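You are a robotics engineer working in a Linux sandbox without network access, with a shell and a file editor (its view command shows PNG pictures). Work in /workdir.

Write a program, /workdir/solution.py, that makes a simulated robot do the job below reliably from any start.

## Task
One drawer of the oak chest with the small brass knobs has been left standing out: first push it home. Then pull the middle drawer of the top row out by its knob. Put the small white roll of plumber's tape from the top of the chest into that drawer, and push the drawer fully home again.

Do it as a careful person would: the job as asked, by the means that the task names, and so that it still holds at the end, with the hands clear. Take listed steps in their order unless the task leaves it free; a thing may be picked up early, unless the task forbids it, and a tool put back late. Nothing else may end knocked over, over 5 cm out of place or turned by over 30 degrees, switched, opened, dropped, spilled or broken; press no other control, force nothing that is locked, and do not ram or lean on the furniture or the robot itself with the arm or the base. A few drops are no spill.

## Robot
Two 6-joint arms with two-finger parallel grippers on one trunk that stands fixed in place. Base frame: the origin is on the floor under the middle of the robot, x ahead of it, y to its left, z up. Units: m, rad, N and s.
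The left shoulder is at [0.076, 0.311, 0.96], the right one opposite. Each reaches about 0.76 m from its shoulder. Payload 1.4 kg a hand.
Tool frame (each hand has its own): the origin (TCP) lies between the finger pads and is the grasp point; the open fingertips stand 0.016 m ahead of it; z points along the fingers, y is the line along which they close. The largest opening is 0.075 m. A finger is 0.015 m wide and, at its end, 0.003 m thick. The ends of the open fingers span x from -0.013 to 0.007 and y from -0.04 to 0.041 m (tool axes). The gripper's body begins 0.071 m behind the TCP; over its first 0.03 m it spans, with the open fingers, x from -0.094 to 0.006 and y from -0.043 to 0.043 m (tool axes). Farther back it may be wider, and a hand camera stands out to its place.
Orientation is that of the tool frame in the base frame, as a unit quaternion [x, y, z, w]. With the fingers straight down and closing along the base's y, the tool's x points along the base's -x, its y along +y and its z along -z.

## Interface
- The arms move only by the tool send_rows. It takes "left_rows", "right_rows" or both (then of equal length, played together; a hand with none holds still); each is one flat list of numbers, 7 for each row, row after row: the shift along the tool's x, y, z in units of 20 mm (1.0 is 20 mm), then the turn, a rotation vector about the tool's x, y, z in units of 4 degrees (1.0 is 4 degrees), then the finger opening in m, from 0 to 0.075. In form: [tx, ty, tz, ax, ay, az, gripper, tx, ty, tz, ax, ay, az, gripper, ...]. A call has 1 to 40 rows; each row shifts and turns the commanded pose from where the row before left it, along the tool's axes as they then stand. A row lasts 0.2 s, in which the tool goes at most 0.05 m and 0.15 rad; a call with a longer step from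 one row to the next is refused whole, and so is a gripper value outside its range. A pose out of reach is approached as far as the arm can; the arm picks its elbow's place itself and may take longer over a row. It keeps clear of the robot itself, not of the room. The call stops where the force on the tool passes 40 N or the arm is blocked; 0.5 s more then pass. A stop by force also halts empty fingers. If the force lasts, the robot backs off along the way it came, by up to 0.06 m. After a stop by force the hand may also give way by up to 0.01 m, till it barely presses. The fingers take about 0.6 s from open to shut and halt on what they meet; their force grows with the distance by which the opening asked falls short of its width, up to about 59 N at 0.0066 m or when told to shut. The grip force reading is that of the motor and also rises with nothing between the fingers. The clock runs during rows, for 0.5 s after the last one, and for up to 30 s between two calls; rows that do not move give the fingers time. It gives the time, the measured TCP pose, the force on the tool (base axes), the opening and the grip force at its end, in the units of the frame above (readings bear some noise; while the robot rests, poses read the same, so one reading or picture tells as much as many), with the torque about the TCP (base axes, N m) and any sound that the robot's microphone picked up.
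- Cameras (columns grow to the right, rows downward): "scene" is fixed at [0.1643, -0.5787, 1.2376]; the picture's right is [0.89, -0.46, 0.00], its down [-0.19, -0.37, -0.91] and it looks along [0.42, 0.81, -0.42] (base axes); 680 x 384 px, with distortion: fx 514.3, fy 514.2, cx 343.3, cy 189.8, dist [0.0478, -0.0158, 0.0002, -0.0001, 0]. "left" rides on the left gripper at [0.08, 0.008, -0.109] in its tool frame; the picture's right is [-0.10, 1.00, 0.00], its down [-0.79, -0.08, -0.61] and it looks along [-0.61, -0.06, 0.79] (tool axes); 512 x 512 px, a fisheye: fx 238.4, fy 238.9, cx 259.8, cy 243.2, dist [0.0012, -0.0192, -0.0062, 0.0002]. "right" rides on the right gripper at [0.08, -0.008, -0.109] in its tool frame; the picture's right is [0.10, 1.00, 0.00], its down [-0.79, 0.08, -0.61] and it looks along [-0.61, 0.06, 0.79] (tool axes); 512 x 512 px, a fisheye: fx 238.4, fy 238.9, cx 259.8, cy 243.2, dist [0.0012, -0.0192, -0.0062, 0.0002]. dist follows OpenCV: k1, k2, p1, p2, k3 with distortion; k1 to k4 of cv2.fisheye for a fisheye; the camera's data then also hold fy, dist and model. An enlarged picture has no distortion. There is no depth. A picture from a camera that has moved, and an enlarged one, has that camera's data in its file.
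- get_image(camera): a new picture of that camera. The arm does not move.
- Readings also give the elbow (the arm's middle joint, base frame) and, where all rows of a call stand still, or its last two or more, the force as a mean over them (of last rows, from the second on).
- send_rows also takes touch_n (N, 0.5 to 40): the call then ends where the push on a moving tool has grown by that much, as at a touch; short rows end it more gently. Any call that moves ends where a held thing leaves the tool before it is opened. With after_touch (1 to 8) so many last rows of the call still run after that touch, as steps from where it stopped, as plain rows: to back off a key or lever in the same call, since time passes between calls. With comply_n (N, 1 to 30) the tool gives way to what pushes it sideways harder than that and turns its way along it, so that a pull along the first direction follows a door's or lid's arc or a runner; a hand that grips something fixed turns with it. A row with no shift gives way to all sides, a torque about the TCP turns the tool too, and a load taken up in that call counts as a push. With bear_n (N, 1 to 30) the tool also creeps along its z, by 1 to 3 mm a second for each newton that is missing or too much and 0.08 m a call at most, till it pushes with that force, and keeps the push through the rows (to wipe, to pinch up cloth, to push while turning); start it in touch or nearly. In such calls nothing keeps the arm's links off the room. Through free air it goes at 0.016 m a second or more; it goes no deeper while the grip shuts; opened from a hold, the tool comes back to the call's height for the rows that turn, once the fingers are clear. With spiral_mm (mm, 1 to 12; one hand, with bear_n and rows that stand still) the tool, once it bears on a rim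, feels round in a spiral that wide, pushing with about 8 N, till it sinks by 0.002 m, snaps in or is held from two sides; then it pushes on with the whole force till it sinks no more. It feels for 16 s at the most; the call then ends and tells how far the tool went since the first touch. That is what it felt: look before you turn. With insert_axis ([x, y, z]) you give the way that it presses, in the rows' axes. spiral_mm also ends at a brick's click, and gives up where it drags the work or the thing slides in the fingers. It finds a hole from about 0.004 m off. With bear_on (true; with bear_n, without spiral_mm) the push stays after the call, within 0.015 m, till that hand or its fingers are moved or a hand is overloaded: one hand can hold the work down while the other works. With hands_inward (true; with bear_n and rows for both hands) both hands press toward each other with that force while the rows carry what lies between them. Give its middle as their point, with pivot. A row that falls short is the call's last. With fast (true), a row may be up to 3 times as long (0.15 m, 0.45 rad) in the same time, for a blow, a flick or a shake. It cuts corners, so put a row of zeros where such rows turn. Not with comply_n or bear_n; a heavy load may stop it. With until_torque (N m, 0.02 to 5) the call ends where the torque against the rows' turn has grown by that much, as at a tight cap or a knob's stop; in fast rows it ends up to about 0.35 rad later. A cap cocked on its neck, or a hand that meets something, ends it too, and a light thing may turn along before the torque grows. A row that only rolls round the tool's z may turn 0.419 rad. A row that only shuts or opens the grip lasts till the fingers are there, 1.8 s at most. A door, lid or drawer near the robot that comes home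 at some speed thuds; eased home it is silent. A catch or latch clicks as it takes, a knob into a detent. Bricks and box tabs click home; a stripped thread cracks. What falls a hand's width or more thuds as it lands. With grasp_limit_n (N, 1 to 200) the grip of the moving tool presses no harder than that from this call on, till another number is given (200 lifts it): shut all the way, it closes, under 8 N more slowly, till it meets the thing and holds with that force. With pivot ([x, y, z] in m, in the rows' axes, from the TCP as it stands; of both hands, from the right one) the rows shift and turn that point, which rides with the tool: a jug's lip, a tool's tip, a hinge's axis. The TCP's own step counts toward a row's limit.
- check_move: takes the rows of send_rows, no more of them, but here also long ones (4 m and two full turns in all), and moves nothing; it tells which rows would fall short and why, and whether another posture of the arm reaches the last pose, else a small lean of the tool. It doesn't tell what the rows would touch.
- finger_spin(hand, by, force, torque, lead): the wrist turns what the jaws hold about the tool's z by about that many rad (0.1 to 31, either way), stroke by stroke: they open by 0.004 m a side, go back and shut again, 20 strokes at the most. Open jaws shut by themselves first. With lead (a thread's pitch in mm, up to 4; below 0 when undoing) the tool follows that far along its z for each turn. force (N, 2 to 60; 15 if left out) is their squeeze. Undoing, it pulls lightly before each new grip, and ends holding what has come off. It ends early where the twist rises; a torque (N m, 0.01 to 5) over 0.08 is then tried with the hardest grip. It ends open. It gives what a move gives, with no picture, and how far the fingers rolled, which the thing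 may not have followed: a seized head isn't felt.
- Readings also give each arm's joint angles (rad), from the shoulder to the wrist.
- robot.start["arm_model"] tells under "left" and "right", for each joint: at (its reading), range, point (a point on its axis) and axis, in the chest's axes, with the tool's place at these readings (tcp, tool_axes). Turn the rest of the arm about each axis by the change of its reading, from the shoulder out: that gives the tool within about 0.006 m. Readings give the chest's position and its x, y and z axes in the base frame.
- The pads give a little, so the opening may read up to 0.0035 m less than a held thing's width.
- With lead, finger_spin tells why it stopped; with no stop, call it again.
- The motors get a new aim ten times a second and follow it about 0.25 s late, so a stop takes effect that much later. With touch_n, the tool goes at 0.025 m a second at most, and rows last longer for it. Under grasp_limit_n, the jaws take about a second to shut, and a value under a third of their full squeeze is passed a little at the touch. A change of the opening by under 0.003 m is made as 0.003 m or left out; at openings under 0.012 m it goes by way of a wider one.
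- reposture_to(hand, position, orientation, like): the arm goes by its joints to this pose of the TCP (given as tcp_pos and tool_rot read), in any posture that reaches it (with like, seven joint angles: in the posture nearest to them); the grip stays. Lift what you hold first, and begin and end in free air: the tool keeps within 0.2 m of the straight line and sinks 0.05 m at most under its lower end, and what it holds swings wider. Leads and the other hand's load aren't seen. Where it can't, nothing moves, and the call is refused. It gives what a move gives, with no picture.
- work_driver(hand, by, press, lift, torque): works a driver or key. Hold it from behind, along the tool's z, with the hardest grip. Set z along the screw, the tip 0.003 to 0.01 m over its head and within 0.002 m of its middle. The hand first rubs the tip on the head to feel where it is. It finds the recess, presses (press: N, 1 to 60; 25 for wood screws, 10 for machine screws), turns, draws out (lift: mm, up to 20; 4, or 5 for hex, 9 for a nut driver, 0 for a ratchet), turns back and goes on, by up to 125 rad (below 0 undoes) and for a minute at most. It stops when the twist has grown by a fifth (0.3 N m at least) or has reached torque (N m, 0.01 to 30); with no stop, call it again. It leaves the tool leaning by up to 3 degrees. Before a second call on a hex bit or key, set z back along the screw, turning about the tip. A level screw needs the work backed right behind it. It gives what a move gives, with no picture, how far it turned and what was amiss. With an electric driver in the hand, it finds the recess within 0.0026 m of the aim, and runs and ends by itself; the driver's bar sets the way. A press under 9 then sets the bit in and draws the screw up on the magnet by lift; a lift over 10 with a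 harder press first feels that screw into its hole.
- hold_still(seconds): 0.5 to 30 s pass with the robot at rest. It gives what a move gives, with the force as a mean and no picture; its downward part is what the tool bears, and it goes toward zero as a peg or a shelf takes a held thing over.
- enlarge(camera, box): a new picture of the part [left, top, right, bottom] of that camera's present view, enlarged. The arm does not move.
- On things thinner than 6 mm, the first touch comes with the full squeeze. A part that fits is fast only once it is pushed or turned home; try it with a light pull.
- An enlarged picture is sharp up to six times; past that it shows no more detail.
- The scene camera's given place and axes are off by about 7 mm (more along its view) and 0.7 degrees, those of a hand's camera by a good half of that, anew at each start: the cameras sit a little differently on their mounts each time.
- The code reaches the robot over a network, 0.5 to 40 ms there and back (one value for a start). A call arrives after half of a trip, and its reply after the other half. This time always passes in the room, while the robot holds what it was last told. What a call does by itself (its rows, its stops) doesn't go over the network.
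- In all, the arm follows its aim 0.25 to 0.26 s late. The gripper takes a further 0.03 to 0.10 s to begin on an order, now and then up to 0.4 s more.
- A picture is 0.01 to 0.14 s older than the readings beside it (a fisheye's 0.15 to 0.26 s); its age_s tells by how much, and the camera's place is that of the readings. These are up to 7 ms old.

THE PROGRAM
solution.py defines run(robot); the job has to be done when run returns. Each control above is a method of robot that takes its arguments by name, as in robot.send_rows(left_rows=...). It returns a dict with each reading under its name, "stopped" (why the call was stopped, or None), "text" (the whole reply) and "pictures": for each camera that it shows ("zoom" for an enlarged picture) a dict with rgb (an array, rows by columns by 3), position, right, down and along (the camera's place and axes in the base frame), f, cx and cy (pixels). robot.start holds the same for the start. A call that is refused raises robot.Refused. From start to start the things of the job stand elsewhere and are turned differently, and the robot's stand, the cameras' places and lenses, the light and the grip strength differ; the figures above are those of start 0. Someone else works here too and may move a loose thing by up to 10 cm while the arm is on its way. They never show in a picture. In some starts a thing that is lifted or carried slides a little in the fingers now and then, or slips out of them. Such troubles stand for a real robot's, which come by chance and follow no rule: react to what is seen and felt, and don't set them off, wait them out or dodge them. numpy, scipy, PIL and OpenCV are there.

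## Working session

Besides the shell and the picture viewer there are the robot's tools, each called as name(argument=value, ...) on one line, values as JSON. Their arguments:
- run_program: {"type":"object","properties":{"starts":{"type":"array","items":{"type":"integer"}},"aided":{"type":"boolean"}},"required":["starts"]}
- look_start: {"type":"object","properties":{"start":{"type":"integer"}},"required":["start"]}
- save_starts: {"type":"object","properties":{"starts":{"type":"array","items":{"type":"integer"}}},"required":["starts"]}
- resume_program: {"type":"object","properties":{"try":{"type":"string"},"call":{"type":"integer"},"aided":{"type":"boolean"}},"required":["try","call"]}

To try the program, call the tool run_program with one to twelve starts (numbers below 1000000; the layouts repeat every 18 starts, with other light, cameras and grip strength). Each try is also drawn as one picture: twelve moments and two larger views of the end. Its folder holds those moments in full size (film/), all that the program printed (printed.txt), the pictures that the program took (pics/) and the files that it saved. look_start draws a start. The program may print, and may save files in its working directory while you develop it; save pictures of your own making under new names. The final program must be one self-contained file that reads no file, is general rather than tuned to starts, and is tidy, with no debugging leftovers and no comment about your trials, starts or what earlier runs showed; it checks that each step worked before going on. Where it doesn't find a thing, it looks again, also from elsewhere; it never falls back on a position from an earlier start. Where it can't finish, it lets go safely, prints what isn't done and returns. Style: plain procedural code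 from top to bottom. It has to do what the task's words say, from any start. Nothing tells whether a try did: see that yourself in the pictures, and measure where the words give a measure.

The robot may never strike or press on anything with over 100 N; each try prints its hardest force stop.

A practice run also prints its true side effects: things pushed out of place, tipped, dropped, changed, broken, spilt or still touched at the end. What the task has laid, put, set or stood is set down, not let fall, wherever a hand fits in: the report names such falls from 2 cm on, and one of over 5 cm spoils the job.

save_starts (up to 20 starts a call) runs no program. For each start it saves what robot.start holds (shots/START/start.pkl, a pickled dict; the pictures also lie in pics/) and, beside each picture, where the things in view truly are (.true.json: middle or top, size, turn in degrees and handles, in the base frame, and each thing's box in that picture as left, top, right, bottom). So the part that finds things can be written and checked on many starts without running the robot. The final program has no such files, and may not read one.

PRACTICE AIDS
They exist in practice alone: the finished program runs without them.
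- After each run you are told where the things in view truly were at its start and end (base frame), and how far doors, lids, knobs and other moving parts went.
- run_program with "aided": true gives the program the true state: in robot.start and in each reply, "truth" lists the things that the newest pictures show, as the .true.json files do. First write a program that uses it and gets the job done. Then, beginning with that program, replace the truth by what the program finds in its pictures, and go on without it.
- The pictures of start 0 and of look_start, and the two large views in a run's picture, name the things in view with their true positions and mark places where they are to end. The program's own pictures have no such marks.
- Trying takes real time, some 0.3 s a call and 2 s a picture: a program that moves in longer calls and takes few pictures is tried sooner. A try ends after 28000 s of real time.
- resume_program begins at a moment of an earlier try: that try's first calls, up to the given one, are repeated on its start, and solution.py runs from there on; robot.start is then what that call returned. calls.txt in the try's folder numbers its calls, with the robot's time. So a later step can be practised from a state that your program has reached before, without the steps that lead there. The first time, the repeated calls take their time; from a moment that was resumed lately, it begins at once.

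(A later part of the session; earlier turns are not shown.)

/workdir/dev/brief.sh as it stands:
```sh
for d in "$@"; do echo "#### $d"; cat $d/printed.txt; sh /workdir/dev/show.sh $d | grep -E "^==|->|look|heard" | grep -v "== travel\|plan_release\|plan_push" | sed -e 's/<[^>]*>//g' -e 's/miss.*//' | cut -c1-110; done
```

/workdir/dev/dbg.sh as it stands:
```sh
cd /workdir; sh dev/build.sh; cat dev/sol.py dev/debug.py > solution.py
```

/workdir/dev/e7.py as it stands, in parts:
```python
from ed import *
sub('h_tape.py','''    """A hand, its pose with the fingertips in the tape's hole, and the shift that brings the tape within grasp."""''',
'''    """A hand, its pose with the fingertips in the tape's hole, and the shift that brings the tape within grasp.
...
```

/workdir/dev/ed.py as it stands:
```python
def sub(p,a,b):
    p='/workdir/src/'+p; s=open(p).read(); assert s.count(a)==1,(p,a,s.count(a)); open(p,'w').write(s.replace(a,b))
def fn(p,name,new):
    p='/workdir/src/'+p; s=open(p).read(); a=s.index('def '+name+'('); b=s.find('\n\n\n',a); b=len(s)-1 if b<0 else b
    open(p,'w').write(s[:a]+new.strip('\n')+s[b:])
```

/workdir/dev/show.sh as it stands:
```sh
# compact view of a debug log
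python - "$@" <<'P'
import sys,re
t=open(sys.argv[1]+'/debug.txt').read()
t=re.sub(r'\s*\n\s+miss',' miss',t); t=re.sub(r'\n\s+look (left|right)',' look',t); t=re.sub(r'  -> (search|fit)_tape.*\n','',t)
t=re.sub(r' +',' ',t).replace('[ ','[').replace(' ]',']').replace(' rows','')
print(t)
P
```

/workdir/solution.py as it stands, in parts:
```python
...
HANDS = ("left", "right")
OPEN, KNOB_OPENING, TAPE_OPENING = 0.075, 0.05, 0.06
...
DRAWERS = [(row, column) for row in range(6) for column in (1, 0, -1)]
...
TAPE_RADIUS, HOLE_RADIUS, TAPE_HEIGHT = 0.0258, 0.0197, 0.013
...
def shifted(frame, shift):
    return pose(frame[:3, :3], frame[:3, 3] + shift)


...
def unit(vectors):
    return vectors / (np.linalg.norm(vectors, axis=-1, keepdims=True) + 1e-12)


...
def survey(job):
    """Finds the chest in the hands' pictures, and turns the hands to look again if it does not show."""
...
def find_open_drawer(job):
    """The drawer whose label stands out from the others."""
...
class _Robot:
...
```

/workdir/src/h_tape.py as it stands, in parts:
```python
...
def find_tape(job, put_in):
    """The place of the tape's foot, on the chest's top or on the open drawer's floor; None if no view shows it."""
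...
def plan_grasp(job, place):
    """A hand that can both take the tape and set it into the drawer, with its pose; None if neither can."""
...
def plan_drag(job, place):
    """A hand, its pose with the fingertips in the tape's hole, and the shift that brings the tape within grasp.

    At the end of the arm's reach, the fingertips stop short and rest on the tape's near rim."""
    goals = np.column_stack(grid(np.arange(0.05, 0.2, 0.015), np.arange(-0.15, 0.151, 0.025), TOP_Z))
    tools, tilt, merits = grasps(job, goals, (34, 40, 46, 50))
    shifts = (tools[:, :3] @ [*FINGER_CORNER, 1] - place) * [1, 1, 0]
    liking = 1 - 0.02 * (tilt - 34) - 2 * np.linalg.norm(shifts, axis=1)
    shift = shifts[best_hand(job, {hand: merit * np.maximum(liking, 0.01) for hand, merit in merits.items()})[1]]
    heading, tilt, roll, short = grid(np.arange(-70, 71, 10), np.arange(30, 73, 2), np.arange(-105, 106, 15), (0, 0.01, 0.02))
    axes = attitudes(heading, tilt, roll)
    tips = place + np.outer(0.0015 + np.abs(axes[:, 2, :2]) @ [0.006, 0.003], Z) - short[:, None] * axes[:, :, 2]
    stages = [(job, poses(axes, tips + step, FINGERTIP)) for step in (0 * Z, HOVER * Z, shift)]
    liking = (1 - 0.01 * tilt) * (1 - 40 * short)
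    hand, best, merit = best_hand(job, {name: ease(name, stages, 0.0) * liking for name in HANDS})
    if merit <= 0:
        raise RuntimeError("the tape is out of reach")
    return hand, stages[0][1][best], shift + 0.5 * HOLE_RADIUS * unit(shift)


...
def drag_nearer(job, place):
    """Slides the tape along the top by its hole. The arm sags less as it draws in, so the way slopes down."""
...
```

run_program(starts=[83,60,67,65], aided=true)

```text
start 83: the program ran to its end; ended at 91 s after 63 calls; force stops 0; side effects: none; picture: runs/022_start83/film.png
truly, at the start (base frame, m): elbows drawer middle [0.639, 0.167, 0.765], slid to 0.12 (shut 0.0, open 0.2); couplings drawer middle [0.759, -0.05, 0.765], slid to 0.0 (shut 0.0, open 0.2); thread tape middle [0.745, 0.029, 0.866], turned 154.0 degrees; pipe caps drawer middle [0.759, -0.267, 0.765], slid to 0.0 (shut 0.0, open 0.2); brackets drawer middle [0.759, -0.267, 0.655], slid to 0.0 (shut 0.0, open 0.2)
truly, at the end (base frame, m): elbows drawer middle [0.639, 0.167, 0.765], slid to 0.12 (shut 0.0, open 0.2); couplings drawer middle [0.759, -0.05, 0.765], slid to 0.0 (shut 0.0, open 0.2); thread tape middle [0.722, -0.048, 0.866], turned 173.0 degrees; pipe caps drawer middle [0.759, -0.267, 0.765], slid to 0.0 (shut 0.0, open 0.2); knobs drawer middle [0.759, -0.05, 0.655], slid to 0.0 (shut 0.0, open 0.2); brackets drawer middle [0.759, -0.267, 0.655], slid to 0.0 (shut 0.0, open 0.2); sinkers drawer middle [0.759, -0.05, 0.545], slid to 0.0 (shut 0.0, open 0.2); line drawer middle [0.759, -0.267, 0.545], slid to 0.0 (shut 0.0, open 0.2); hinges drawer middle [0.759, 0.167, 0.655], slid to 0.0 (shut 0.0, open 0.2)
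truly, parts that move: elbows drawer slides from 0 (shut) to 200 (open) mm: 120 at the start, 120 to 120 on the way, 120 at the end; couplings drawer slides from 0 (shut) to 200 (open) mm: 0 at the start, 0 to 0 on the way, 0 at the end; pipe caps drawer slides from 0 (shut) to 200 (open) mm: 0 at the start, 0 to 0 on the way, 0 at the end; brackets drawer slides from 0 (shut) to 200 (open) mm: 0 at the start, 0 to 0 on the way, 0 at the end; knobs drawer slides from 0 (shut) to 200 (open) mm: 0 at the start, 0 to 0 on the way, 0 at the end; hinges drawer slides from 0 (shut) to 200 (open) mm: 0 at the start, 0 to 0 on the way, 0 at the end; sinkers drawer slides from 0 (shut) to 200 (open) mm: 0 at the start, 0 to 0 on the way, 0 at the end; bobbers drawer slides from 0 (shut) to 200 (open) mm: 0 at the start, 0 to 0 on the way, 0 at the end

start 60: the program ran to its end; ended at 83 s after 62 calls; force stops 0; side effects: none; picture: runs/022_start60/film.png
truly, at the start (base frame, m): elbows drawer middle [0.539, 0.167, 0.765], slid to 0.12 (shut 0.0, open 0.2); couplings drawer middle [0.659, -0.05, 0.765], slid to 0.0 (shut 0.0, open 0.2); thread tape middle [0.766, -0.087, 0.866], turned -177.0 degrees; copper elbow middle [0.567, 0.172, 0.744], turned -95.0 degrees; copper elbow middle [0.567, 0.231, 0.744], turned -105.0 degrees
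truly, at the end (base frame, m): elbows drawer middle [0.539, 0.167, 0.765], slid to 0.12 (shut 0.0, open 0.2); couplings drawer middle [0.659, -0.05, 0.765], slid to 0.0 (shut 0.0, open 0.2); thread tape middle [0.702, -0.112, 0.866], turned -176.0 degrees; pipe caps drawer middle [0.659, -0.267, 0.765], slid to 0.0 (shut 0.0, open 0.2); knobs drawer middle [0.659, -0.05, 0.655], slid to 0.0 (shut 0.0, open 0.2); brackets drawer middle [0.659, -0.267, 0.655], slid to 0.0 (shut 0.0, open 0.2); copper elbow middle [0.567, 0.172, 0.744], turned -95.0 degrees; copper elbow middle [0.489, 0.231, 0.744], turned -83.0 degrees; sinkers drawer middle [0.659, -0.05, 0.545], slid to 0.0 (shut 0.0, open 0.2); copper elbow middle [0.567, 0.231, 0.744], turned -105.0 degrees; hinges drawer middle [0.659, 0.167, 0.655], slid to 0.0 (shut 0.0, open 0.2); line drawer middle [0.659, -0.267, 0.545], slid to 0.0 (shut 0.0, open 0.2)
truly, parts that move: elbows drawer slides from 0 (shut) to 200 (open) mm: 120 at the start, 120 to 120 on the way, 120 at the end; couplings drawer slides from 0 (shut) to 200 (open) mm: 0 at the start, 0 to 0 on the way, 0 at the end; pipe caps drawer slides from 0 (shut) to 200 (open) mm: 0 at the start, 0 to 0 on the way, 0 at the end; knobs drawer slides from 0 (shut) to 200 (open) mm: 0 at the start, 0 to 0 on the way, 0 at the end; brackets drawer slides from 0 (shut) to 200 (open) mm: 0 at the start, 0 to 0 on the way, 0 at the end; hinges drawer slides from 0 (shut) to 200 (open) mm: 0 at the start, 0 to 0 on the way, 0 at the end; sinkers drawer slides from 0 (shut) to 200 (open) mm: 0 at the start, 0 to 0 on the way, 0 at the end; line drawer slides from 0 (shut) to 200 (open) mm: 0 at the start, 0 to 0 on the way, 0 at the end

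start 67: the program ran to its end; ended at 81 s after 62 calls; force stops 0; side effects: none; picture: runs/022_start67/film.png
truly, at the start (base frame, m): elbows drawer middle [0.589, 0.167, 0.765], slid to 0.12 (shut 0.0, open 0.2); couplings drawer middle [0.709, -0.05, 0.765], slid to 0.0 (shut 0.0, open 0.2); thread tape middle [0.753, -0.128, 0.866], turned -7.0 degrees
truly, at the end (base frame, m): elbows drawer middle [0.589, 0.167, 0.765], slid to 0.12 (shut 0.0, open 0.2); couplings drawer middle [0.709, -0.05, 0.765], slid to 0.0 (shut 0.0, open 0.2); thread tape middle [0.656, -0.175, 0.866], turned 3.0 degrees; pipe caps drawer middle [0.709, -0.267, 0.765], slid to 0.0 (shut 0.0, open 0.2); knobs drawer middle [0.709, -0.05, 0.655], slid to 0.0 (shut 0.0, open 0.2); brackets drawer middle [0.709, -0.267, 0.655], slid to 0.0 (shut 0.0, open 0.2); copper elbow middle [0.617, 0.172, 0.744], turned -95.0 degrees; sinkers drawer middle [0.709, -0.05, 0.545], slid to 0.0 (shut 0.0, open 0.2); line drawer middle [0.709, -0.267, 0.545], slid to 0.0 (shut 0.0, open 0.2); hinges drawer middle [0.709, 0.167, 0.655], slid to 0.0 (shut 0.0, open 0.2); copper elbow middle [0.617, 0.231, 0.744], turned -105.0 degrees
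truly, parts that move: elbows drawer slides from 0 (shut) to 200 (open) mm: 120 at the start, 120 to 120 on the way, 120 at the end; couplings drawer slides from 0 (shut) to 200 (open) mm: 0 at the start, 0 to 0 on the way, 0 at the end; pipe caps drawer slides from 0 (shut) to 200 (open) mm: 0 at the start, 0 to 0 on the way, 0 at the end; knobs drawer slides from 0 (shut) to 200 (open) mm: 0 at the start, 0 to 0 on the way, 0 at the end; brackets drawer slides from 0 (shut) to 200 (open) mm: 0 at the start, 0 to 0 on the way, 0 at the end; hinges drawer slides from 0 (shut) to 200 (open) mm: 0 at the start, 0 to 0 on the way, 0 at the end; sinkers drawer slides from 0 (shut) to 200 (open) mm: 0 at the start, 0 to 0 on the way, 0 at the end; line drawer slides from 0 (shut) to 200 (open) mm: 0 at the start, 0 to 0 on the way, 0 at the end

start 65: the program ran to its end; ended at 96 s after 67 calls; force stops 0; side effects: none; picture: runs/022_start65/film.png
truly, at the start (base frame, m): elbows drawer middle [0.639, 0.167, 0.765], slid to 0.12 (shut 0.0, open 0.2); couplings drawer middle [0.759, -0.05, 0.765], slid to 0.0 (shut 0.0, open 0.2); thread tape middle [0.745, 0.029, 0.866], turned 154.0 degrees; pipe caps drawer middle [0.759, -0.267, 0.765], slid to 0.0 (shut 0.0, open 0.2); copper elbow middle [0.593, 0.122, 0.744], turned -84.0 degrees; copper elbow middle [0.595, 0.174, 0.744], turned -98.0 degrees; brackets drawer middle [0.759, -0.267, 0.655], slid to 0.0 (shut 0.0, open 0.2)
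truly, at the end (base frame, m): elbows drawer middle [0.639, 0.167, 0.765], slid to 0.12 (shut 0.0, open 0.2); couplings drawer middle [0.759, -0.05, 0.765], slid to 0.0 (shut 0.0, open 0.2); thread tape middle [0.71, -0.055, 0.866], turned 178.0 degrees; pipe caps drawer middle [0.759, -0.267, 0.765], slid to 0.0 (shut 0.0, open 0.2); knobs drawer middle [0.759, -0.05, 0.655], slid to 0.0 (shut 0.0, open 0.2); brackets drawer middle [0.759, -0.267, 0.655], slid to 0.0 (shut 0.0, open 0.2); copper elbow middle [0.593, 0.122, 0.744], turned -84.0 degrees; copper elbow middle [0.667, 0.172, 0.744], turned -95.0 degrees; copper elbow middle [0.595, 0.174, 0.744], turned -98.0 degrees; sinkers drawer middle [0.759, -0.05, 0.545], slid to 0.0 (shut 0.0, open 0.2); line drawer middle [0.759, -0.267, 0.545], slid to 0.0 (shut 0.0, open 0.2); copper elbow middle [0.667, 0.231, 0.744], turned -105.0 degrees
truly, parts that move: elbows drawer slides from 0 (shut) to 200 (open) mm: 120 at the start, 120 to 120 on the way, 120 at the end; couplings drawer slides from 0 (shut) to 200 (open) mm: 0 at the start, 0 to 0 on the way, 0 at the end; pipe caps drawer slides from 0 (shut) to 200 (open) mm: 0 at the start, 0 to 0 on the way, 0 at the end; brackets drawer slides from 0 (shut) to 200 (open) mm: 0 at the start, 0 to 0 on the way, 0 at the end; knobs drawer slides from 0 (shut) to 200 (open) mm: 0 at the start, 0 to 0 on the way, 0 at the end; hinges drawer slides from 0 (shut) to 200 (open) mm: 0 at the start, 0 to 0 on the way, 0 at the end; sinkers drawer slides from 0 (shut) to 200 (open) mm: 0 at the start, 0 to 0 on the way, 0 at the end; bobbers drawer slides from 0 (shut) to 200 (open) mm: 0 at the start, 0 to 0 on the way, 0 at the end
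```

```bash
cd /workdir; for s in 83 60 67 65; do sh dev/brief.sh runs/022_start$s | grep -E "###|find_tape|plan_drag"; done;  sh dev/show.sh runs/022_start83 | sed -n '/== drag_nearer/,$p' | cut -c1-170 | head -44
```

```text
#### runs/022_start83
 -> find_tape [91.7 79.8 860.]
 -> plan_drag right  [-44. -189.4 0.]
 -> find_tape [89.5 71.7 860.]
 -> plan_drag right  [-41.7 -181.3 0.]
 -> find_tape [81.1 51.7 860.]
 -> plan_drag right  [-33.1 -161.3 0.]
#### runs/022_start60
 -> find_tape [210.7 -35.4 860.]
 -> plan_drag right  [-154.7 -68.6 0.]
 -> find_tape [196.6 -42.6 860.]
 -> plan_drag right  [-156.2 -34.5 0.]
 -> find_tape [178. -51.7 860.]
 -> plan_drag right  [-137.7 -25.1 0.]
#### runs/022_start67
 -> find_tape [149.6 -76.5 860.]
 -> plan_drag right  [-109.2 -25.7 0.]
 -> find_tape [126.2 -87.9 860.]
 -> plan_drag right  [-85.1 -41.4 0.]
 -> find_tape [35.5 -121.1 860.]
 -> plan_drag right  [24. -6.4 0.]
#### runs/022_start65
 -> find_tape [91.6 79.7 860.]
 -> plan_drag right  [-43.8 -189.3 0.]
 -> find_tape [87.6 68.7 860.]
 -> plan_drag right  [-39.8 -178.3 0.]
 -> find_tape [64.8 20.7 860.]
 -> plan_drag right  [-16. -130.5 0.]
== drag_nearer [91.7 79.8 860.]
 -> plan_drag right <[59.4 79.8 880.] h-90 t64 r64> [-44. -189.4 0.]
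== travel right <[-10.6 79.8 970.] h-90 t64 r64>
 #7 9.8 r 15 <[-9.1 80.3 963.] h-89 t63 r63> w74.9 F[-5.8 -4.1 -0.7] miss [1.5 0.5 -7. -0.8 0.6 -0.4] slack 0.16
 #8 11.0 r 1 <[-7.3 79.9 964.3] h-91 t64 r64> w74.9 F[5.5 3.3 -0.7] miss [3.3 0.1 -5.7 0.1 0. -0.4] slack 0.15
 #9 12.1 r 1 <[-11. 81.4 970.8] h-90 t64 r64> w74.9 F[5.1 2.6 -0.3] miss [-0.4 1.6 0.8 0.1 -0.2 0.2] slack 0.16
 #10 get_image elb 0.12 cou 0.0 TAPE [90. 79. 866.] tilt 0 look labels 6 used [-0. -2. 1.6 -0.2 -0.4 -0.2]
 #11 enlarge elb 0.12 cou 0.0 TAPE [90. 79. 866.] tilt 0
 -> look_closely [91.9 80.1 860.1]
 #12 14.8 r 7 <[48.9 83.9 942.9] h-90 t64 r64> w74.9 F[-8.2 -3.7 -0.2] miss [-0.6 3.9 2.8 0.1 -0.1 0.] slack 0.18
 #13 15.9 r 1 <[49.1 80.3 937.1] h-90 t64 r64> w74.9 F[5.8 4.8 -0.3] miss [-0.4 0.2 -3. -0. 0.3 0.2] slack 0.19
 #14 17.1 r 1 <[49.1 81. 939.1] h-90 t64 r64> w74.9 F[2.8 1.2 -2.5] miss [-0.5 0.9 -0.9 0.1 0.2 0.4] slack 0.19
 #15 get_image elb 0.12 cou 0.0 TAPE [90. 79. 866.] tilt 0 look labels 1 UNUSED [0. 0. 0. 0. 0. 0.]
 #16 enlarge elb 0.12 cou 0.0 TAPE [90. 79. 866.] tilt 0
 -> look_closely [92.6 77.8 859.]
 #17 19.5 r 3 <[48.9 81.6 940.] h-90 t64 r64> w0.0 F[4.4 1.8 -0.7] 
 #18 21.5 r 5 <[62. 76.6 904.6] h-90 t65 r65> w0.0 F[1.3 0.6 0.1] miss [1.8 -1.2 5.6 0.2 -0.6 0.1] slack 0.20
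 #19 22.6 r 1 <[60.4 77.4 900.2] h-91 t64 r64> w0.0 F[-7.5 -3.6 0.7] miss [0.2 -0.3 1.2 0.4 -0.2 -0.1] slack 0.19
 #20 24.4 r 4 <[60.6 76.7 879.5] h-90 t64 r64> w0.0 F[-5.1 -2.3 1.6] miss [0.4 -1.1 0.5 0.1 0.1 -0.1] slack 0.19
 #21 30.5 r 26 <[15.8 -111.2 872.7] h-91 t63 r63> w0.0 F[5.7 1.1 -2.5] miss [-0.5 0.4 -4.3 0.6 0.7 -0.] slack 0.34
 #22 32.7 r 6 <[15. -112.1 935.] h-91 t64 r64> w0.0 F[-0.8 -0.6 -2.2] miss [-0.7 -0.9 2.3 0.1 -0.3 0.] slack 0.35
 #23 get_image elb 0.12 cou 0.0 TAPE [88. 72. 866.] tilt 0 look labels 4 used [-0.8 1. 0.3 -0.1 -0.1 0.]
== travel right <[-37.5 4. 972.8] h-0 t50 r0>
 #24 37.0 r 15 <[-37.7 10.7 978.2] h1 t50 r0> w74.9 F[-7.1 -4.7 -2.2] miss [-0.2 6.7 5.4 0.5 0.4 0.6] slack 0.18
 #25 38.1 r 1 <[-38.4 3.2 968.5] h0 t49 r-1> w74.9 F[6.8 4.1 1.4] miss [-0.9 -0.8 -4.3 -0.6 0.7 0.3] slack 0.21
 #26 get_image elb 0.12 cou 0.0 TAPE [88. 72. 866.] tilt 0 look labels 3 used [-0.2 0.9 -0.7 0.2 0. 0.1]
 #27 enlarge elb 0.12 cou 0.0 TAPE [88. 72. 866.] tilt 0
 -> look_closely [89.5 71.7 858.9]
 -> find_tape [89.5 71.7 860.]
 -> plan_grasp None None
== drag_nearer [89.5 71.7 860.]
 -> plan_drag right <[57.2 71.7 881.3] h-59 t64 r60> [-41.7 -181.3 0.]
== travel right <[-12.8 71.7 971.3] h-59 t64 r60>
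 #28 42.1 r 13 <[-14.7 66.2 967.4] h-58 t64 r60> w74.9 F[-0.4 0.5 1.8] miss [-1.9 -5.5 -3.9 -1.3 0.1 -1.] slack 0.42
 #29 43.3 r 1 <[-12.8 69.7 969.4] h-59 t64 r60> w74.9 F[-3.3 -3. -0.9] miss [0. -2. -1.9 0.1 0.3 -0.2] slack 0.41
 #30 get_image elb 0.12 cou 0.0 TAPE [88. 72. 866.] tilt 0 look labels 7 used [0. -0. 0.8 -0.2 -0.1 -0.2]
 #31 enlarge elb 0.12 cou 0.0 TAPE [88. 72. 866.] tilt 0
 -> look_closely [90.1 71.6 859.5]
 #32 45.9 r 7 <[48.8 74.6 943.6] h-59 t65 r61> w74.9 F[-9.8 -4.5 -0.5] miss [1. 3. 2.8 0.6 -0.7 -0.1] slack 0.19
 #33 47.1 r 1 <[48.9 71.1 940.] h-59 t64 r60> w74.9 F[6.3 4.5 0.9] miss [1.1 -0.5 -0.8 0.2 -0.1 -0.1] slack 0.20
 #34 get_image elb 0.12 cou 0.0 TAPE [88. 72. 866.] tilt 0 look labels 2 UNUSED [0. 0. 0. 0. 0. 0.]
 #35 enlarge elb 0.12 cou 0.0 TAPE [88. 72. 866.] tilt 0
 -> look_closely [89.8 71.7 858.9]
 #36 49.3 r 3 <[47. 70.6 936.7] h-58 t63 r59> w0.0 F[-0.8 0.7 -1.3] 
```

```bash
cd /workdir/dev; cat > e8.py <<'E'
from ed import *
sub('h_tape.py','the fingertips stop short and rest on the tape\'s near rim.','the fingertips stop short and bear lightly on the tape\'s near rim.')
sub('h_tape.py','''    return hand, stages[0][1][best], shift + 0.5 * HOLE_RADIUS * unit(shift)''',
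'''    return hand, shifted(stages[0][1][best], -0.4 * short[best] * Z), shift + 0.5 * HOLE_RADIUS * unit(shift)''')
E
python e8.py; cat > dragtest.py <<'E'

def run(robot):
    global _SHORT
    _SHORT = (0.02,) if int(abs(robot.start['left_tcp_pos'][0]) * 1e4) % 2 else (0.01,)
    print(_SHORT)
    robot = _Robot(robot)
    job = {"robot": robot, "reading": robot.start, "chest": np.eye(4), "out": np.zeros(len(DRAWERS)), "looks": [], "busy": None}
    for hand in HANDS:
        job[hand] = {"error": np.eye(4), "placed": False, "lead": np.zeros(6), "strain": np.zeros(6), "load": None, "opening": OPEN}
    survey(job); find_open_drawer(job)
    for k in range(3):
        place = find_tape(job, False)
        if plan_grasp(job, place)[0] or k == 2: break
        drag_nearer(job, place)
E
cd ..; sh dev/dbg.sh; sed -i 's/np.arange(30, 73, 2), np.arange(-105, 106, 15), (0, 0.01, 0.02))/np.arange(64, 73, 2), np.arange(-105, 106, 15), _SHORT)/' solution.py; cat dev/dragtest.py >> solution.py; grep -c _SHORT solution.py
```

```text
4
```

run_program(starts=[83,60,42,65,47,11,6,29], aided=true)

```text
start 83: the program ran to its end; ended at 60 s after 46 calls; force stops 0; side effects: none; picture: runs/023_start83/film.png
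truly, at the start (base frame, m): elbows drawer middle [0.639, 0.167, 0.765], slid to 0.12 (shut 0.0, open 0.2); couplings drawer middle [0.759, -0.05, 0.765], slid to 0.0 (shut 0.0, open 0.2); thread tape middle [0.745, 0.029, 0.866], turned 154.0 degrees; pipe caps drawer middle [0.759, -0.267, 0.765], slid to 0.0 (shut 0.0, open 0.2); brackets drawer middle [0.759, -0.267, 0.655], slid to 0.0 (shut 0.0, open 0.2)
truly, at the end (base frame, m): elbows drawer middle [0.639, 0.167, 0.765], slid to 0.12 (shut 0.0, open 0.2); couplings drawer middle [0.759, -0.05, 0.765], slid to 0.0 (shut 0.0, open 0.2); thread tape middle [0.703, -0.155, 0.866], turned 164.0 degrees; pipe caps drawer middle [0.759, -0.267, 0.765], slid to 0.0 (shut 0.0, open 0.2); knobs drawer middle [0.759, -0.05, 0.655], slid to 0.0 (shut 0.0, open 0.2); brackets drawer middle [0.759, -0.267, 0.655], slid to 0.0 (shut 0.0, open 0.2); sinkers drawer middle [0.759, -0.05, 0.545], slid to 0.0 (shut 0.0, open 0.2); line drawer middle [0.759, -0.267, 0.545], slid to 0.0 (shut 0.0, open 0.2); hinges drawer middle [0.759, 0.167, 0.655], slid to 0.0 (shut 0.0, open 0.2)
truly, parts that move: elbows drawer slides from 0 (shut) to 200 (open) mm: 120 at the start, 120 to 120 on the way, 120 at the end; couplings drawer slides from 0 (shut) to 200 (open) mm: 0 at the start, 0 to 0 on the way, 0 at the end; pipe caps drawer slides from 0 (shut) to 200 (open) mm: 0 at the start, 0 to 0 on the way, 0 at the end; brackets drawer slides from 0 (shut) to 200 (open) mm: 0 at the start, 0 to 0 on the way, 0 at the end; knobs drawer slides from 0 (shut) to 200 (open) mm: 0 at the start, 0 to 0 on the way, 0 at the end; hinges drawer slides from 0 (shut) to 200 (open) mm: 0 at the start, 0 to 0 on the way, 0 at the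 end; sinkers drawer slides from 0 (shut) to 200 (open) mm: 0 at the start, 0 to 0 on the way, 0 at the end; bobbers drawer slides from 0 (shut) to 200 (open) mm: 0 at the start, 0 to 0 on the way, 0 at the end
(0.01,)

start 60: the program ran to its end; ended at 57 s after 43 calls; force stops 0; side effects: none; picture: runs/023_start60/film.png
truly, at the start (base frame, m): elbows drawer middle [0.539, 0.167, 0.765], slid to 0.12 (shut 0.0, open 0.2); couplings drawer middle [0.659, -0.05, 0.765], slid to 0.0 (shut 0.0, open 0.2); thread tape middle [0.766, -0.087, 0.866], turned -177.0 degrees; copper elbow middle [0.567, 0.172, 0.744], turned -95.0 degrees; copper elbow middle [0.567, 0.231, 0.744], turned -105.0 degrees
truly, at the end (base frame, m): elbows drawer middle [0.539, 0.167, 0.765], slid to 0.12 (shut 0.0, open 0.2); couplings drawer middle [0.659, -0.05, 0.765], slid to 0.0 (shut 0.0, open 0.2); thread tape middle [0.611, -0.127, 0.866], turned -172.0 degrees; pipe caps drawer middle [0.659, -0.267, 0.765], slid to 0.0 (shut 0.0, open 0.2); knobs drawer middle [0.659, -0.05, 0.655], slid to 0.0 (shut 0.0, open 0.2); brackets drawer middle [0.659, -0.267, 0.655], slid to 0.0 (shut 0.0, open 0.2); copper elbow middle [0.567, 0.172, 0.744], turned -95.0 degrees; copper elbow middle [0.489, 0.231, 0.744], turned -83.0 degrees; sinkers drawer middle [0.659, -0.05, 0.545], slid to 0.0 (shut 0.0, open 0.2); copper elbow middle [0.567, 0.231, 0.744], turned -105.0 degrees; hinges drawer middle [0.659, 0.167, 0.655], slid to 0.0 (shut 0.0, open 0.2); line drawer middle [0.659, -0.267, 0.545], slid to 0.0 (shut 0.0, open 0.2)
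truly, parts that move: elbows drawer slides from 0 (shut) to 200 (open) mm: 120 at the start, 120 to 120 on the way, 120 at the end; couplings drawer slides from 0 (shut) to 200 (open) mm: 0 at the start, 0 to 0 on the way, 0 at the end; pipe caps drawer slides from 0 (shut) to 200 (open) mm: 0 at the start, 0 to 0 on the way, 0 at the end; knobs drawer slides from 0 (shut) to 200 (open) mm: 0 at the start, 0 to 0 on the way, 0 at the end; brackets drawer slides from 0 (shut) to 200 (open) mm: 0 at the start, 0 to 0 on the way, 0 at the end; hinges drawer slides from 0 (shut) to 200 (open) mm: 0 at the start, 0 to 0 on the way, 0 at the end; sinkers drawer slides from 0 (shut) to 200 (open) mm: 0 at the start, 0 to 0 on the way, 0 at the end; line drawer slides from 0 (shut) to 200 (open) mm: 0 at the start, 0 to 0 on the way, 0 at the end
(0.02,)

start 42: the program ran to its end; ended at 59 s after 46 calls; force stops 0; side effects: none; picture: runs/023_start42/film.png
truly, at the start (base frame, m): elbows drawer middle [0.539, 0.167, 0.765], slid to 0.12 (shut 0.0, open 0.2); couplings drawer middle [0.659, -0.05, 0.765], slid to 0.0 (shut 0.0, open 0.2); thread tape middle [0.766, -0.087, 0.866], turned -177.0 degrees
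truly, at the end (base frame, m): elbows drawer middle [0.539, 0.167, 0.765], slid to 0.12 (shut 0.0, open 0.2); couplings drawer middle [0.659, -0.05, 0.765], slid to 0.0 (shut 0.0, open 0.2); thread tape middle [0.597, -0.149, 0.866], turned -176.0 degrees; pipe caps drawer middle [0.659, -0.267, 0.765], slid to 0.0 (shut 0.0, open 0.2); knobs drawer middle [0.659, -0.05, 0.655], slid to 0.0 (shut 0.0, open 0.2); brackets drawer middle [0.659, -0.267, 0.655], slid to 0.0 (shut 0.0, open 0.2); sinkers drawer middle [0.659, -0.05, 0.545], slid to 0.0 (shut 0.0, open 0.2); copper elbow middle [0.567, 0.231, 0.744], turned -105.0 degrees; hinges drawer middle [0.659, 0.167, 0.655], slid to 0.0 (shut 0.0, open 0.2); line drawer middle [0.659, -0.267, 0.545], slid to 0.0 (shut 0.0, open 0.2)
truly, parts that move: elbows drawer slides from 0 (shut) to 200 (open) mm: 120 at the start, 120 to 120 on the way, 120 at the end; couplings drawer slides from 0 (shut) to 200 (open) mm: 0 at the start, 0 to 0 on the way, 0 at the end; pipe caps drawer slides from 0 (shut) to 200 (open) mm: 0 at the start, 0 to 0 on the way, 0 at the end; knobs drawer slides from 0 (shut) to 200 (open) mm: 0 at the start, 0 to 0 on the way, 0 at the end; brackets drawer slides from 0 (shut) to 200 (open) mm: 0 at the start, 0 to 0 on the way, 0 at the end; hinges drawer slides from 0 (shut) to 200 (open) mm: 0 at the start, 0 to 0 on the way, 0 at the end; sinkers drawer slides from 0 (shut) to 200 (open) mm: 0 at the start, 0 to 0 on the way, 0 at the end; line drawer slides from 0 (shut) to 200 (open) mm: 0 at the start, 0 to 0 on the way, 0 at the end
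(0.02,)

start 65: the program ran to its end; ended at 66 s after 49 calls; force stops 0; side effects: none; picture: runs/023_start65/film.png
truly, at the start (base frame, m): elbows drawer middle [0.639, 0.167, 0.765], slid to 0.12 (shut 0.0, open 0.2); couplings drawer middle [0.759, -0.05, 0.765], slid to 0.0 (shut 0.0, open 0.2); thread tape middle [0.745, 0.029, 0.866], turned 154.0 degrees; pipe caps drawer middle [0.759, -0.267, 0.765], slid to 0.0 (shut 0.0, open 0.2); copper elbow middle [0.593, 0.122, 0.744], turned -84.0 degrees; copper elbow middle [0.595, 0.174, 0.744], turned -98.0 degrees; brackets drawer middle [0.759, -0.267, 0.655], slid to 0.0 (shut 0.0, open 0.2)
truly, at the end (base frame, m): elbows drawer middle [0.639, 0.167, 0.765], slid to 0.12 (shut 0.0, open 0.2); couplings drawer middle [0.759, -0.05, 0.765], slid to 0.0 (shut 0.0, open 0.2); thread tape middle [0.708, -0.15, 0.866], turned 160.0 degrees; pipe caps drawer middle [0.759, -0.267, 0.765], slid to 0.0 (shut 0.0, open 0.2); knobs drawer middle [0.759, -0.05, 0.655], slid to 0.0 (shut 0.0, open 0.2); brackets drawer middle [0.759, -0.267, 0.655], slid to 0.0 (shut 0.0, open 0.2); copper elbow middle [0.593, 0.122, 0.744], turned -84.0 degrees; copper elbow middle [0.667, 0.172, 0.744], turned -95.0 degrees; copper elbow middle [0.595, 0.174, 0.744], turned -98.0 degrees; sinkers drawer middle [0.759, -0.05, 0.545], slid to 0.0 (shut 0.0, open 0.2); copper elbow middle [0.667, 0.231, 0.744], turned -105.0 degrees; line drawer middle [0.759, -0.267, 0.545], slid to 0.0 (shut 0.0, open 0.2)
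truly, parts that move: elbows drawer slides from 0 (shut) to 200 (open) mm: 120 at the start, 120 to 120 on the way, 120 at the end; couplings drawer slides from 0 (shut) to 200 (open) mm: 0 at the start, 0 to 0 on the way, 0 at the end; pipe caps drawer slides from 0 (shut) to 200 (open) mm: 0 at the start, 0 to 0 on the way, 0 at the end; brackets drawer slides from 0 (shut) to 200 (open) mm: 0 at the start, 0 to 0 on the way, 0 at the end; knobs drawer slides from 0 (shut) to 200 (open) mm: 0 at the start, 0 to 0 on the way, 0 at the end; hinges drawer slides from 0 (shut) to 200 (open) mm: 0 at the start, 0 to 0 on the way, 0 at the end; sinkers drawer slides from 0 (shut) to 200 (open) mm: 0 at the start, 0 to 0 on the way, 0 at the end; bobbers drawer slides from 0 (shut) to 200 (open) mm: 0 at the start, 0 to 0 on the way, 0 at the end
(0.02,)

start 47: the program ran to its end; ended at 63 s after 48 calls; force stops 0; side effects: none; picture: runs/023_start47/film.png
truly, at the start (base frame, m): elbows drawer middle [0.639, 0.167, 0.765], slid to 0.12 (shut 0.0, open 0.2); couplings drawer middle [0.759, -0.05, 0.765], slid to 0.0 (shut 0.0, open 0.2); thread tape middle [0.745, 0.029, 0.866], turned 154.0 degrees
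truly, at the end (base frame, m): elbows drawer middle [0.639, 0.167, 0.765], slid to 0.12 (shut 0.0, open 0.2); couplings drawer middle [0.759, -0.05, 0.765], slid to 0.0 (shut 0.0, open 0.2); thread tape middle [0.705, -0.181, 0.866], turned 169.0 degrees; pipe caps drawer middle [0.759, -0.267, 0.765], slid to 0.0 (shut 0.0, open 0.2); brackets drawer middle [0.759, -0.267, 0.655], slid to 0.0 (shut 0.0, open 0.2); knobs drawer middle [0.759, -0.05, 0.655], slid to 0.0 (shut 0.0, open 0.2); line drawer middle [0.759, -0.267, 0.545], slid to 0.0 (shut 0.0, open 0.2); sinkers drawer middle [0.759, -0.05, 0.545], slid to 0.0 (shut 0.0, open 0.2); hinges drawer middle [0.759, 0.167, 0.655], slid to 0.0 (shut 0.0, open 0.2)
truly, parts that move: elbows drawer slides from 0 (shut) to 200 (open) mm: 120 at the start, 120 to 120 on the way, 120 at the end; couplings drawer slides from 0 (shut) to 200 (open) mm: 0 at the start, 0 to 0 on the way, 0 at the end; pipe caps drawer slides from 0 (shut) to 200 (open) mm: 0 at the start, 0 to 0 on the way, 0 at the end; knobs drawer slides from 0 (shut) to 200 (open) mm: 0 at the start, 0 to 0 on the way, 0 at the end; hinges drawer slides from 0 (shut) to 200 (open) mm: 0 at the start, 0 to 0 on the way, 0 at the end; brackets drawer slides from 0 (shut) to 200 (open) mm: 0 at the start, 0 to 0 on the way, 0 at the end; sinkers drawer slides from 0 (shut) to 200 (open) mm: 0 at the start, 0 to 0 on the way, 0 at the end; bobbers drawer slides from 0 (shut) to 200 (open) mm: 0 at the start, 0 to 0 on the way, 0 at the end
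(0.01,)

start 11: the program ran to its end; ended at 69 s after 51 calls; force stops 0; side effects: none; picture: runs/023_start11/film.png
truly, at the start (base frame, m): elbows drawer middle [0.639, 0.167, 0.765], slid to 0.12 (shut 0.0, open 0.2); couplings drawer middle [0.759, -0.05, 0.765], slid to 0.0 (shut 0.0, open 0.2); thread tape middle [0.745, 0.029, 0.866], turned 154.0 degrees; pipe caps drawer middle [0.759, -0.267, 0.765], slid to 0.0 (shut 0.0, open 0.2); copper elbow middle [0.593, 0.122, 0.744], turned -84.0 degrees; copper elbow middle [0.595, 0.174, 0.744], turned -98.0 degrees; brackets drawer middle [0.759, -0.267, 0.655], slid to 0.0 (shut 0.0, open 0.2)
truly, at the end (base frame, m): elbows drawer middle [0.639, 0.167, 0.765], slid to 0.12 (shut 0.0, open 0.2); couplings drawer middle [0.759, -0.05, 0.765], slid to 0.0 (shut 0.0, open 0.2); thread tape middle [0.711, -0.151, 0.866], turned 166.0 degrees; pipe caps drawer middle [0.759, -0.267, 0.765], slid to 0.0 (shut 0.0, open 0.2); knobs drawer middle [0.759, -0.05, 0.655], slid to 0.0 (shut 0.0, open 0.2); brackets drawer middle [0.759, -0.267, 0.655], slid to 0.0 (shut 0.0, open 0.2); copper elbow middle [0.593, 0.122, 0.744], turned -84.0 degrees; copper elbow middle [0.667, 0.172, 0.744], turned -95.0 degrees; copper elbow middle [0.595, 0.174, 0.744], turned -98.0 degrees; sinkers drawer middle [0.759, -0.05, 0.545], slid to 0.0 (shut 0.0, open 0.2); copper elbow middle [0.667, 0.231, 0.744], turned -105.0 degrees; line drawer middle [0.759, -0.267, 0.545], slid to 0.0 (shut 0.0, open 0.2)
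truly, parts that move: elbows drawer slides from 0 (shut) to 200 (open) mm: 120 at the start, 120 to 120 on the way, 120 at the end; couplings drawer slides from 0 (shut) to 200 (open) mm: 0 at the start, 0 to 0 on the way, 0 at the end; pipe caps drawer slides from 0 (shut) to 200 (open) mm: 0 at the start, 0 to 0 on the way, 0 at the end; brackets drawer slides from 0 (shut) to 200 (open) mm: 0 at the start, 0 to 0 on the way, 0 at the end; knobs drawer slides from 0 (shut) to 200 (open) mm: 0 at the start, 0 to 0 on the way, 0 at the end; hinges drawer slides from 0 (shut) to 200 (open) mm: 0 at the start, 0 to 0 on the way, 0 at the end; sinkers drawer slides from 0 (shut) to 200 (open) mm: 0 at the start, 0 to 0 on the way, 0 at the end; bobbers drawer slides from 0 (shut) to 200 (open) mm: 0 at the start, 0 to 0 on the way, 0 at the end
(0.02,)

start 6: the program ran to its end; ended at 63 s after 48 calls; force stops 0; side effects: none; picture: runs/023_start6/film.png
truly, at the start (base frame, m): elbows drawer middle [0.539, 0.167, 0.765], slid to 0.12 (shut 0.0, open 0.2); couplings drawer middle [0.659, -0.05, 0.765], slid to 0.0 (shut 0.0, open 0.2); thread tape middle [0.766, -0.087, 0.866], turned -177.0 degrees
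truly, at the end (base frame, m): elbows drawer middle [0.539, 0.167, 0.765], slid to 0.12 (shut 0.0, open 0.2); couplings drawer middle [0.659, -0.05, 0.765], slid to 0.0 (shut 0.0, open 0.2); thread tape middle [0.582, -0.125, 0.866], turned -172.0 degrees; pipe caps drawer middle [0.659, -0.267, 0.765], slid to 0.0 (shut 0.0, open 0.2); knobs drawer middle [0.659, -0.05, 0.655], slid to 0.0 (shut 0.0, open 0.2); brackets drawer middle [0.659, -0.267, 0.655], slid to 0.0 (shut 0.0, open 0.2); hinges drawer middle [0.659, 0.167, 0.655], slid to 0.0 (shut 0.0, open 0.2); sinkers drawer middle [0.659, -0.05, 0.545], slid to 0.0 (shut 0.0, open 0.2); line drawer middle [0.659, -0.267, 0.545], slid to 0.0 (shut 0.0, open 0.2)
truly, parts that move: elbows drawer slides from 0 (shut) to 200 (open) mm: 120 at the start, 120 to 120 on the way, 120 at the end; couplings drawer slides from 0 (shut) to 200 (open) mm: 0 at the start, 0 to 0 on the way, 0 at the end; pipe caps drawer slides from 0 (shut) to 200 (open) mm: 0 at the start, 0 to 0 on the way, 0 at the end; knobs drawer slides from 0 (shut) to 200 (open) mm: 0 at the start, 0 to 0 on the way, 0 at the end; brackets drawer slides from 0 (shut) to 200 (open) mm: 0 at the start, 0 to 0 on the way, 0 at the end; hinges drawer slides from 0 (shut) to 200 (open) mm: 0 at the start, 0 to 0 on the way, 0 at the end; sinkers drawer slides from 0 (shut) to 200 (open) mm: 0 at the start, 0 to 0 on the way, 0 at the end; line drawer slides from 0 (shut) to 200 (open) mm: 0 at the start, 0 to 0 on the way, 0 at the end
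(0.02,)

start 29: the program ran to its end; ended at 64 s after 47 calls; force stops 0; side effects: none; picture: runs/023_start29/film.png
truly, at the start (base frame, m): elbows drawer middle [0.639, 0.167, 0.765], slid to 0.12 (shut 0.0, open 0.2); couplings drawer middle [0.759, -0.05, 0.765], slid to 0.0 (shut 0.0, open 0.2); thread tape middle [0.745, 0.029, 0.866], turned 154.0 degrees; pipe caps drawer middle [0.759, -0.267, 0.765], slid to 0.0 (shut 0.0, open 0.2); copper elbow middle [0.595, 0.174, 0.744], turned -98.0 degrees; copper elbow middle [0.593, 0.122, 0.744], turned -84.0 degrees; brackets drawer middle [0.759, -0.267, 0.655], slid to 0.0 (shut 0.0, open 0.2)
truly, at the end (base frame, m): elbows drawer middle [0.639, 0.167, 0.765], slid to 0.12 (shut 0.0, open 0.2); couplings drawer middle [0.759, -0.05, 0.765], slid to 0.0 (shut 0.0, open 0.2); thread tape middle [0.696, -0.133, 0.866], turned 178.0 degrees; pipe caps drawer middle [0.759, -0.267, 0.765], slid to 0.0 (shut 0.0, open 0.2); knobs drawer middle [0.759, -0.05, 0.655], slid to 0.0 (shut 0.0, open 0.2); brackets drawer middle [0.759, -0.267, 0.655], slid to 0.0 (shut 0.0, open 0.2); copper elbow middle [0.593, 0.122, 0.744], turned -84.0 degrees; copper elbow middle [0.667, 0.172, 0.744], turned -95.0 degrees; copper elbow middle [0.595, 0.174, 0.744], turned -98.0 degrees; sinkers drawer middle [0.759, -0.05, 0.545], slid to 0.0 (shut 0.0, open 0.2); line drawer middle [0.759, -0.267, 0.545], slid to 0.0 (shut 0.0, open 0.2); copper elbow middle [0.667, 0.231, 0.744], turned -105.0 degrees; hinges drawer middle [0.759, 0.167, 0.655], slid to 0.0 (shut 0.0, open 0.2)
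truly, parts that move: elbows drawer slides from 0 (shut) to 200 (open) mm: 120 at the start, 120 to 120 on the way, 120 at the end; couplings drawer slides from 0 (shut) to 200 (open) mm: 0 at the start, 0 to 0 on the way, 0 at the end; pipe caps drawer slides from 0 (shut) to 200 (open) mm: 0 at the start, 0 to 0 on the way, 0 at the end; brackets drawer slides from 0 (shut) to 200 (open) mm: 0 at the start, 0 to 0 on the way, 0 at the end; knobs drawer slides from 0 (shut) to 200 (open) mm: 0 at the start, 0 to 0 on the way, 0 at the end; hinges drawer slides from 0 (shut) to 200 (open) mm: 0 at the start, 0 to 0 on the way, 0 at the end; sinkers drawer slides from 0 (shut) to 200 (open) mm: 0 at the start, 0 to 0 on the way, 0 at the end; bobbers drawer slides from 0 (shut) to 200 (open) mm: 0 at the start, 0 to 0 on the way, 0 at the end
(0.02,)
```

```bash
cd /workdir; for s in 83 60 42 65 47 11 6 29; do sh dev/brief.sh runs/023_start$s | grep -E "###|find_tape|^\(" | tr '\n' ' '; echo; done;  sh dev/show.sh runs/023_start65 | sed -n '/== drag_nearer/,$p' | cut -c1-170 | sed -n 14,26p
```

```text
#### runs/023_start83 (0.01,)  -> find_tape [92.3 79.9 860.]  -> find_tape [49.3 -91.5 860.]  -> find_tape [50. -105.7 860.] 
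#### runs/023_start60 (0.02,)  -> find_tape [211.2 -35.5 860.]  -> find_tape [171.4 -53.5 860.]  -> find_tape [58.9 -76.8 860.] 
#### runs/023_start42 (0.02,)  -> find_tape [210.8 -35.7 860.]  -> find_tape [62.8 -82. 860.]  -> find_tape [44. -98.7 860.] 
#### runs/023_start65 (0.02,)  -> find_tape [91. 79.7 860.]  -> find_tape [37. -99.9 860.]  -> find_tape [57.3 -98.5 860.] 
#### runs/023_start47 (0.01,)  -> find_tape [90.8 80. 860.]  -> find_tape [50.3 -90.1 860.]  -> find_tape [51. -128.1 860.] 
#### runs/023_start11 (0.02,)  -> find_tape [92.1 79.8 860.]  -> find_tape [36.5 -97.6 860.]  -> find_tape [58.6 -99.9 860.] 
#### runs/023_start6 (0.02,)  -> find_tape [211. -35.4 860.]  -> find_tape [81.8 -70.9 860.]  -> find_tape [28.4 -74. 860.] 
#### runs/023_start29 (0.02,)  -> find_tape [91.3 79.7 860.]  -> find_tape [77.8 28.3 860.]  -> find_tape [42.4 -82.6 860.] 
 #16 21.1 r 5 <[59.7 78. 888.7] h-90 t64 r64> w0.0 F[-7. -2.9 0.9] miss [-1. -0.1 -0.1 -0.2 0.1 -0.1] slack 0.19
 #17 22.8 r 4 <[64.3 78.9 877.2] h-91 t65 r65> w0.0 F[-3.1 0. 2.2] miss [3.6 0.8 8.5 0.7 -1. 0.2] slack 0.20
 #18 24.1 r 2 <[63.4 81.3 876.9] h-93 t66 r66> w0.0 F[4.6 2.1 1.9] miss [2.7 3.2 8.2 1.4 -1.7 -0.] slack 0.19
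 #19 25.4 r 2 <[64.2 78. 876.7] h-92 t65 r65> w0.0 F[-5.6 -3.4 2.9] miss [3.5 -0.1 8. 0.6 -0.9 -0.2] slack 0.19
 #20 26.8 r 2 <[63.7 80.3 876.4] h-92 t66 r66> w0.0 F[7. 3.7 2.1] miss [3. 2.2 7.7 1. -1.7 0.1] slack 0.19
 #21 32.9 r 26 <[17.6 -109.3 877.6] h-88 t63 r63> w0.0 F[4.8 2.3 -0.9] miss [0. 1.9 10.8 -0.6 0.7 0.6] slack 0.36
 #22 35.0 r 6 <[13.6 -112.3 926.] h-87 t61 r61> w0.0 F[-0.2 0.1 -2.6] miss [-4. -3. -11.6 -0.8 2.7 -0.3] slack 0.37
 #23 36.4 r 2 <[15.6 -109.9 934.3] h-88 t62 r62> w0.0 F[3. 1.5 -1.5] miss [-1.9 -0.6 -3.3 -0.4 1.2 -0.1] slack 0.37
 #24 get_image elb 0.12 cou 0.0 TAPE [35. -100. 866.] tilt 0 look labels 4 used [-0.6 -0.4 0.3 -0.2 -0.1 -0.]
 #25 enlarge elb 0.12 cou 0.0 TAPE [35. -100. 866.] tilt 0
 -> look_closely [37. -99.9 859.]
 -> find_tape [37. -99.9 860.]
 -> plan_release <[92.2 -37.4 773.] h-90 t27 r-10> -25.1244
```

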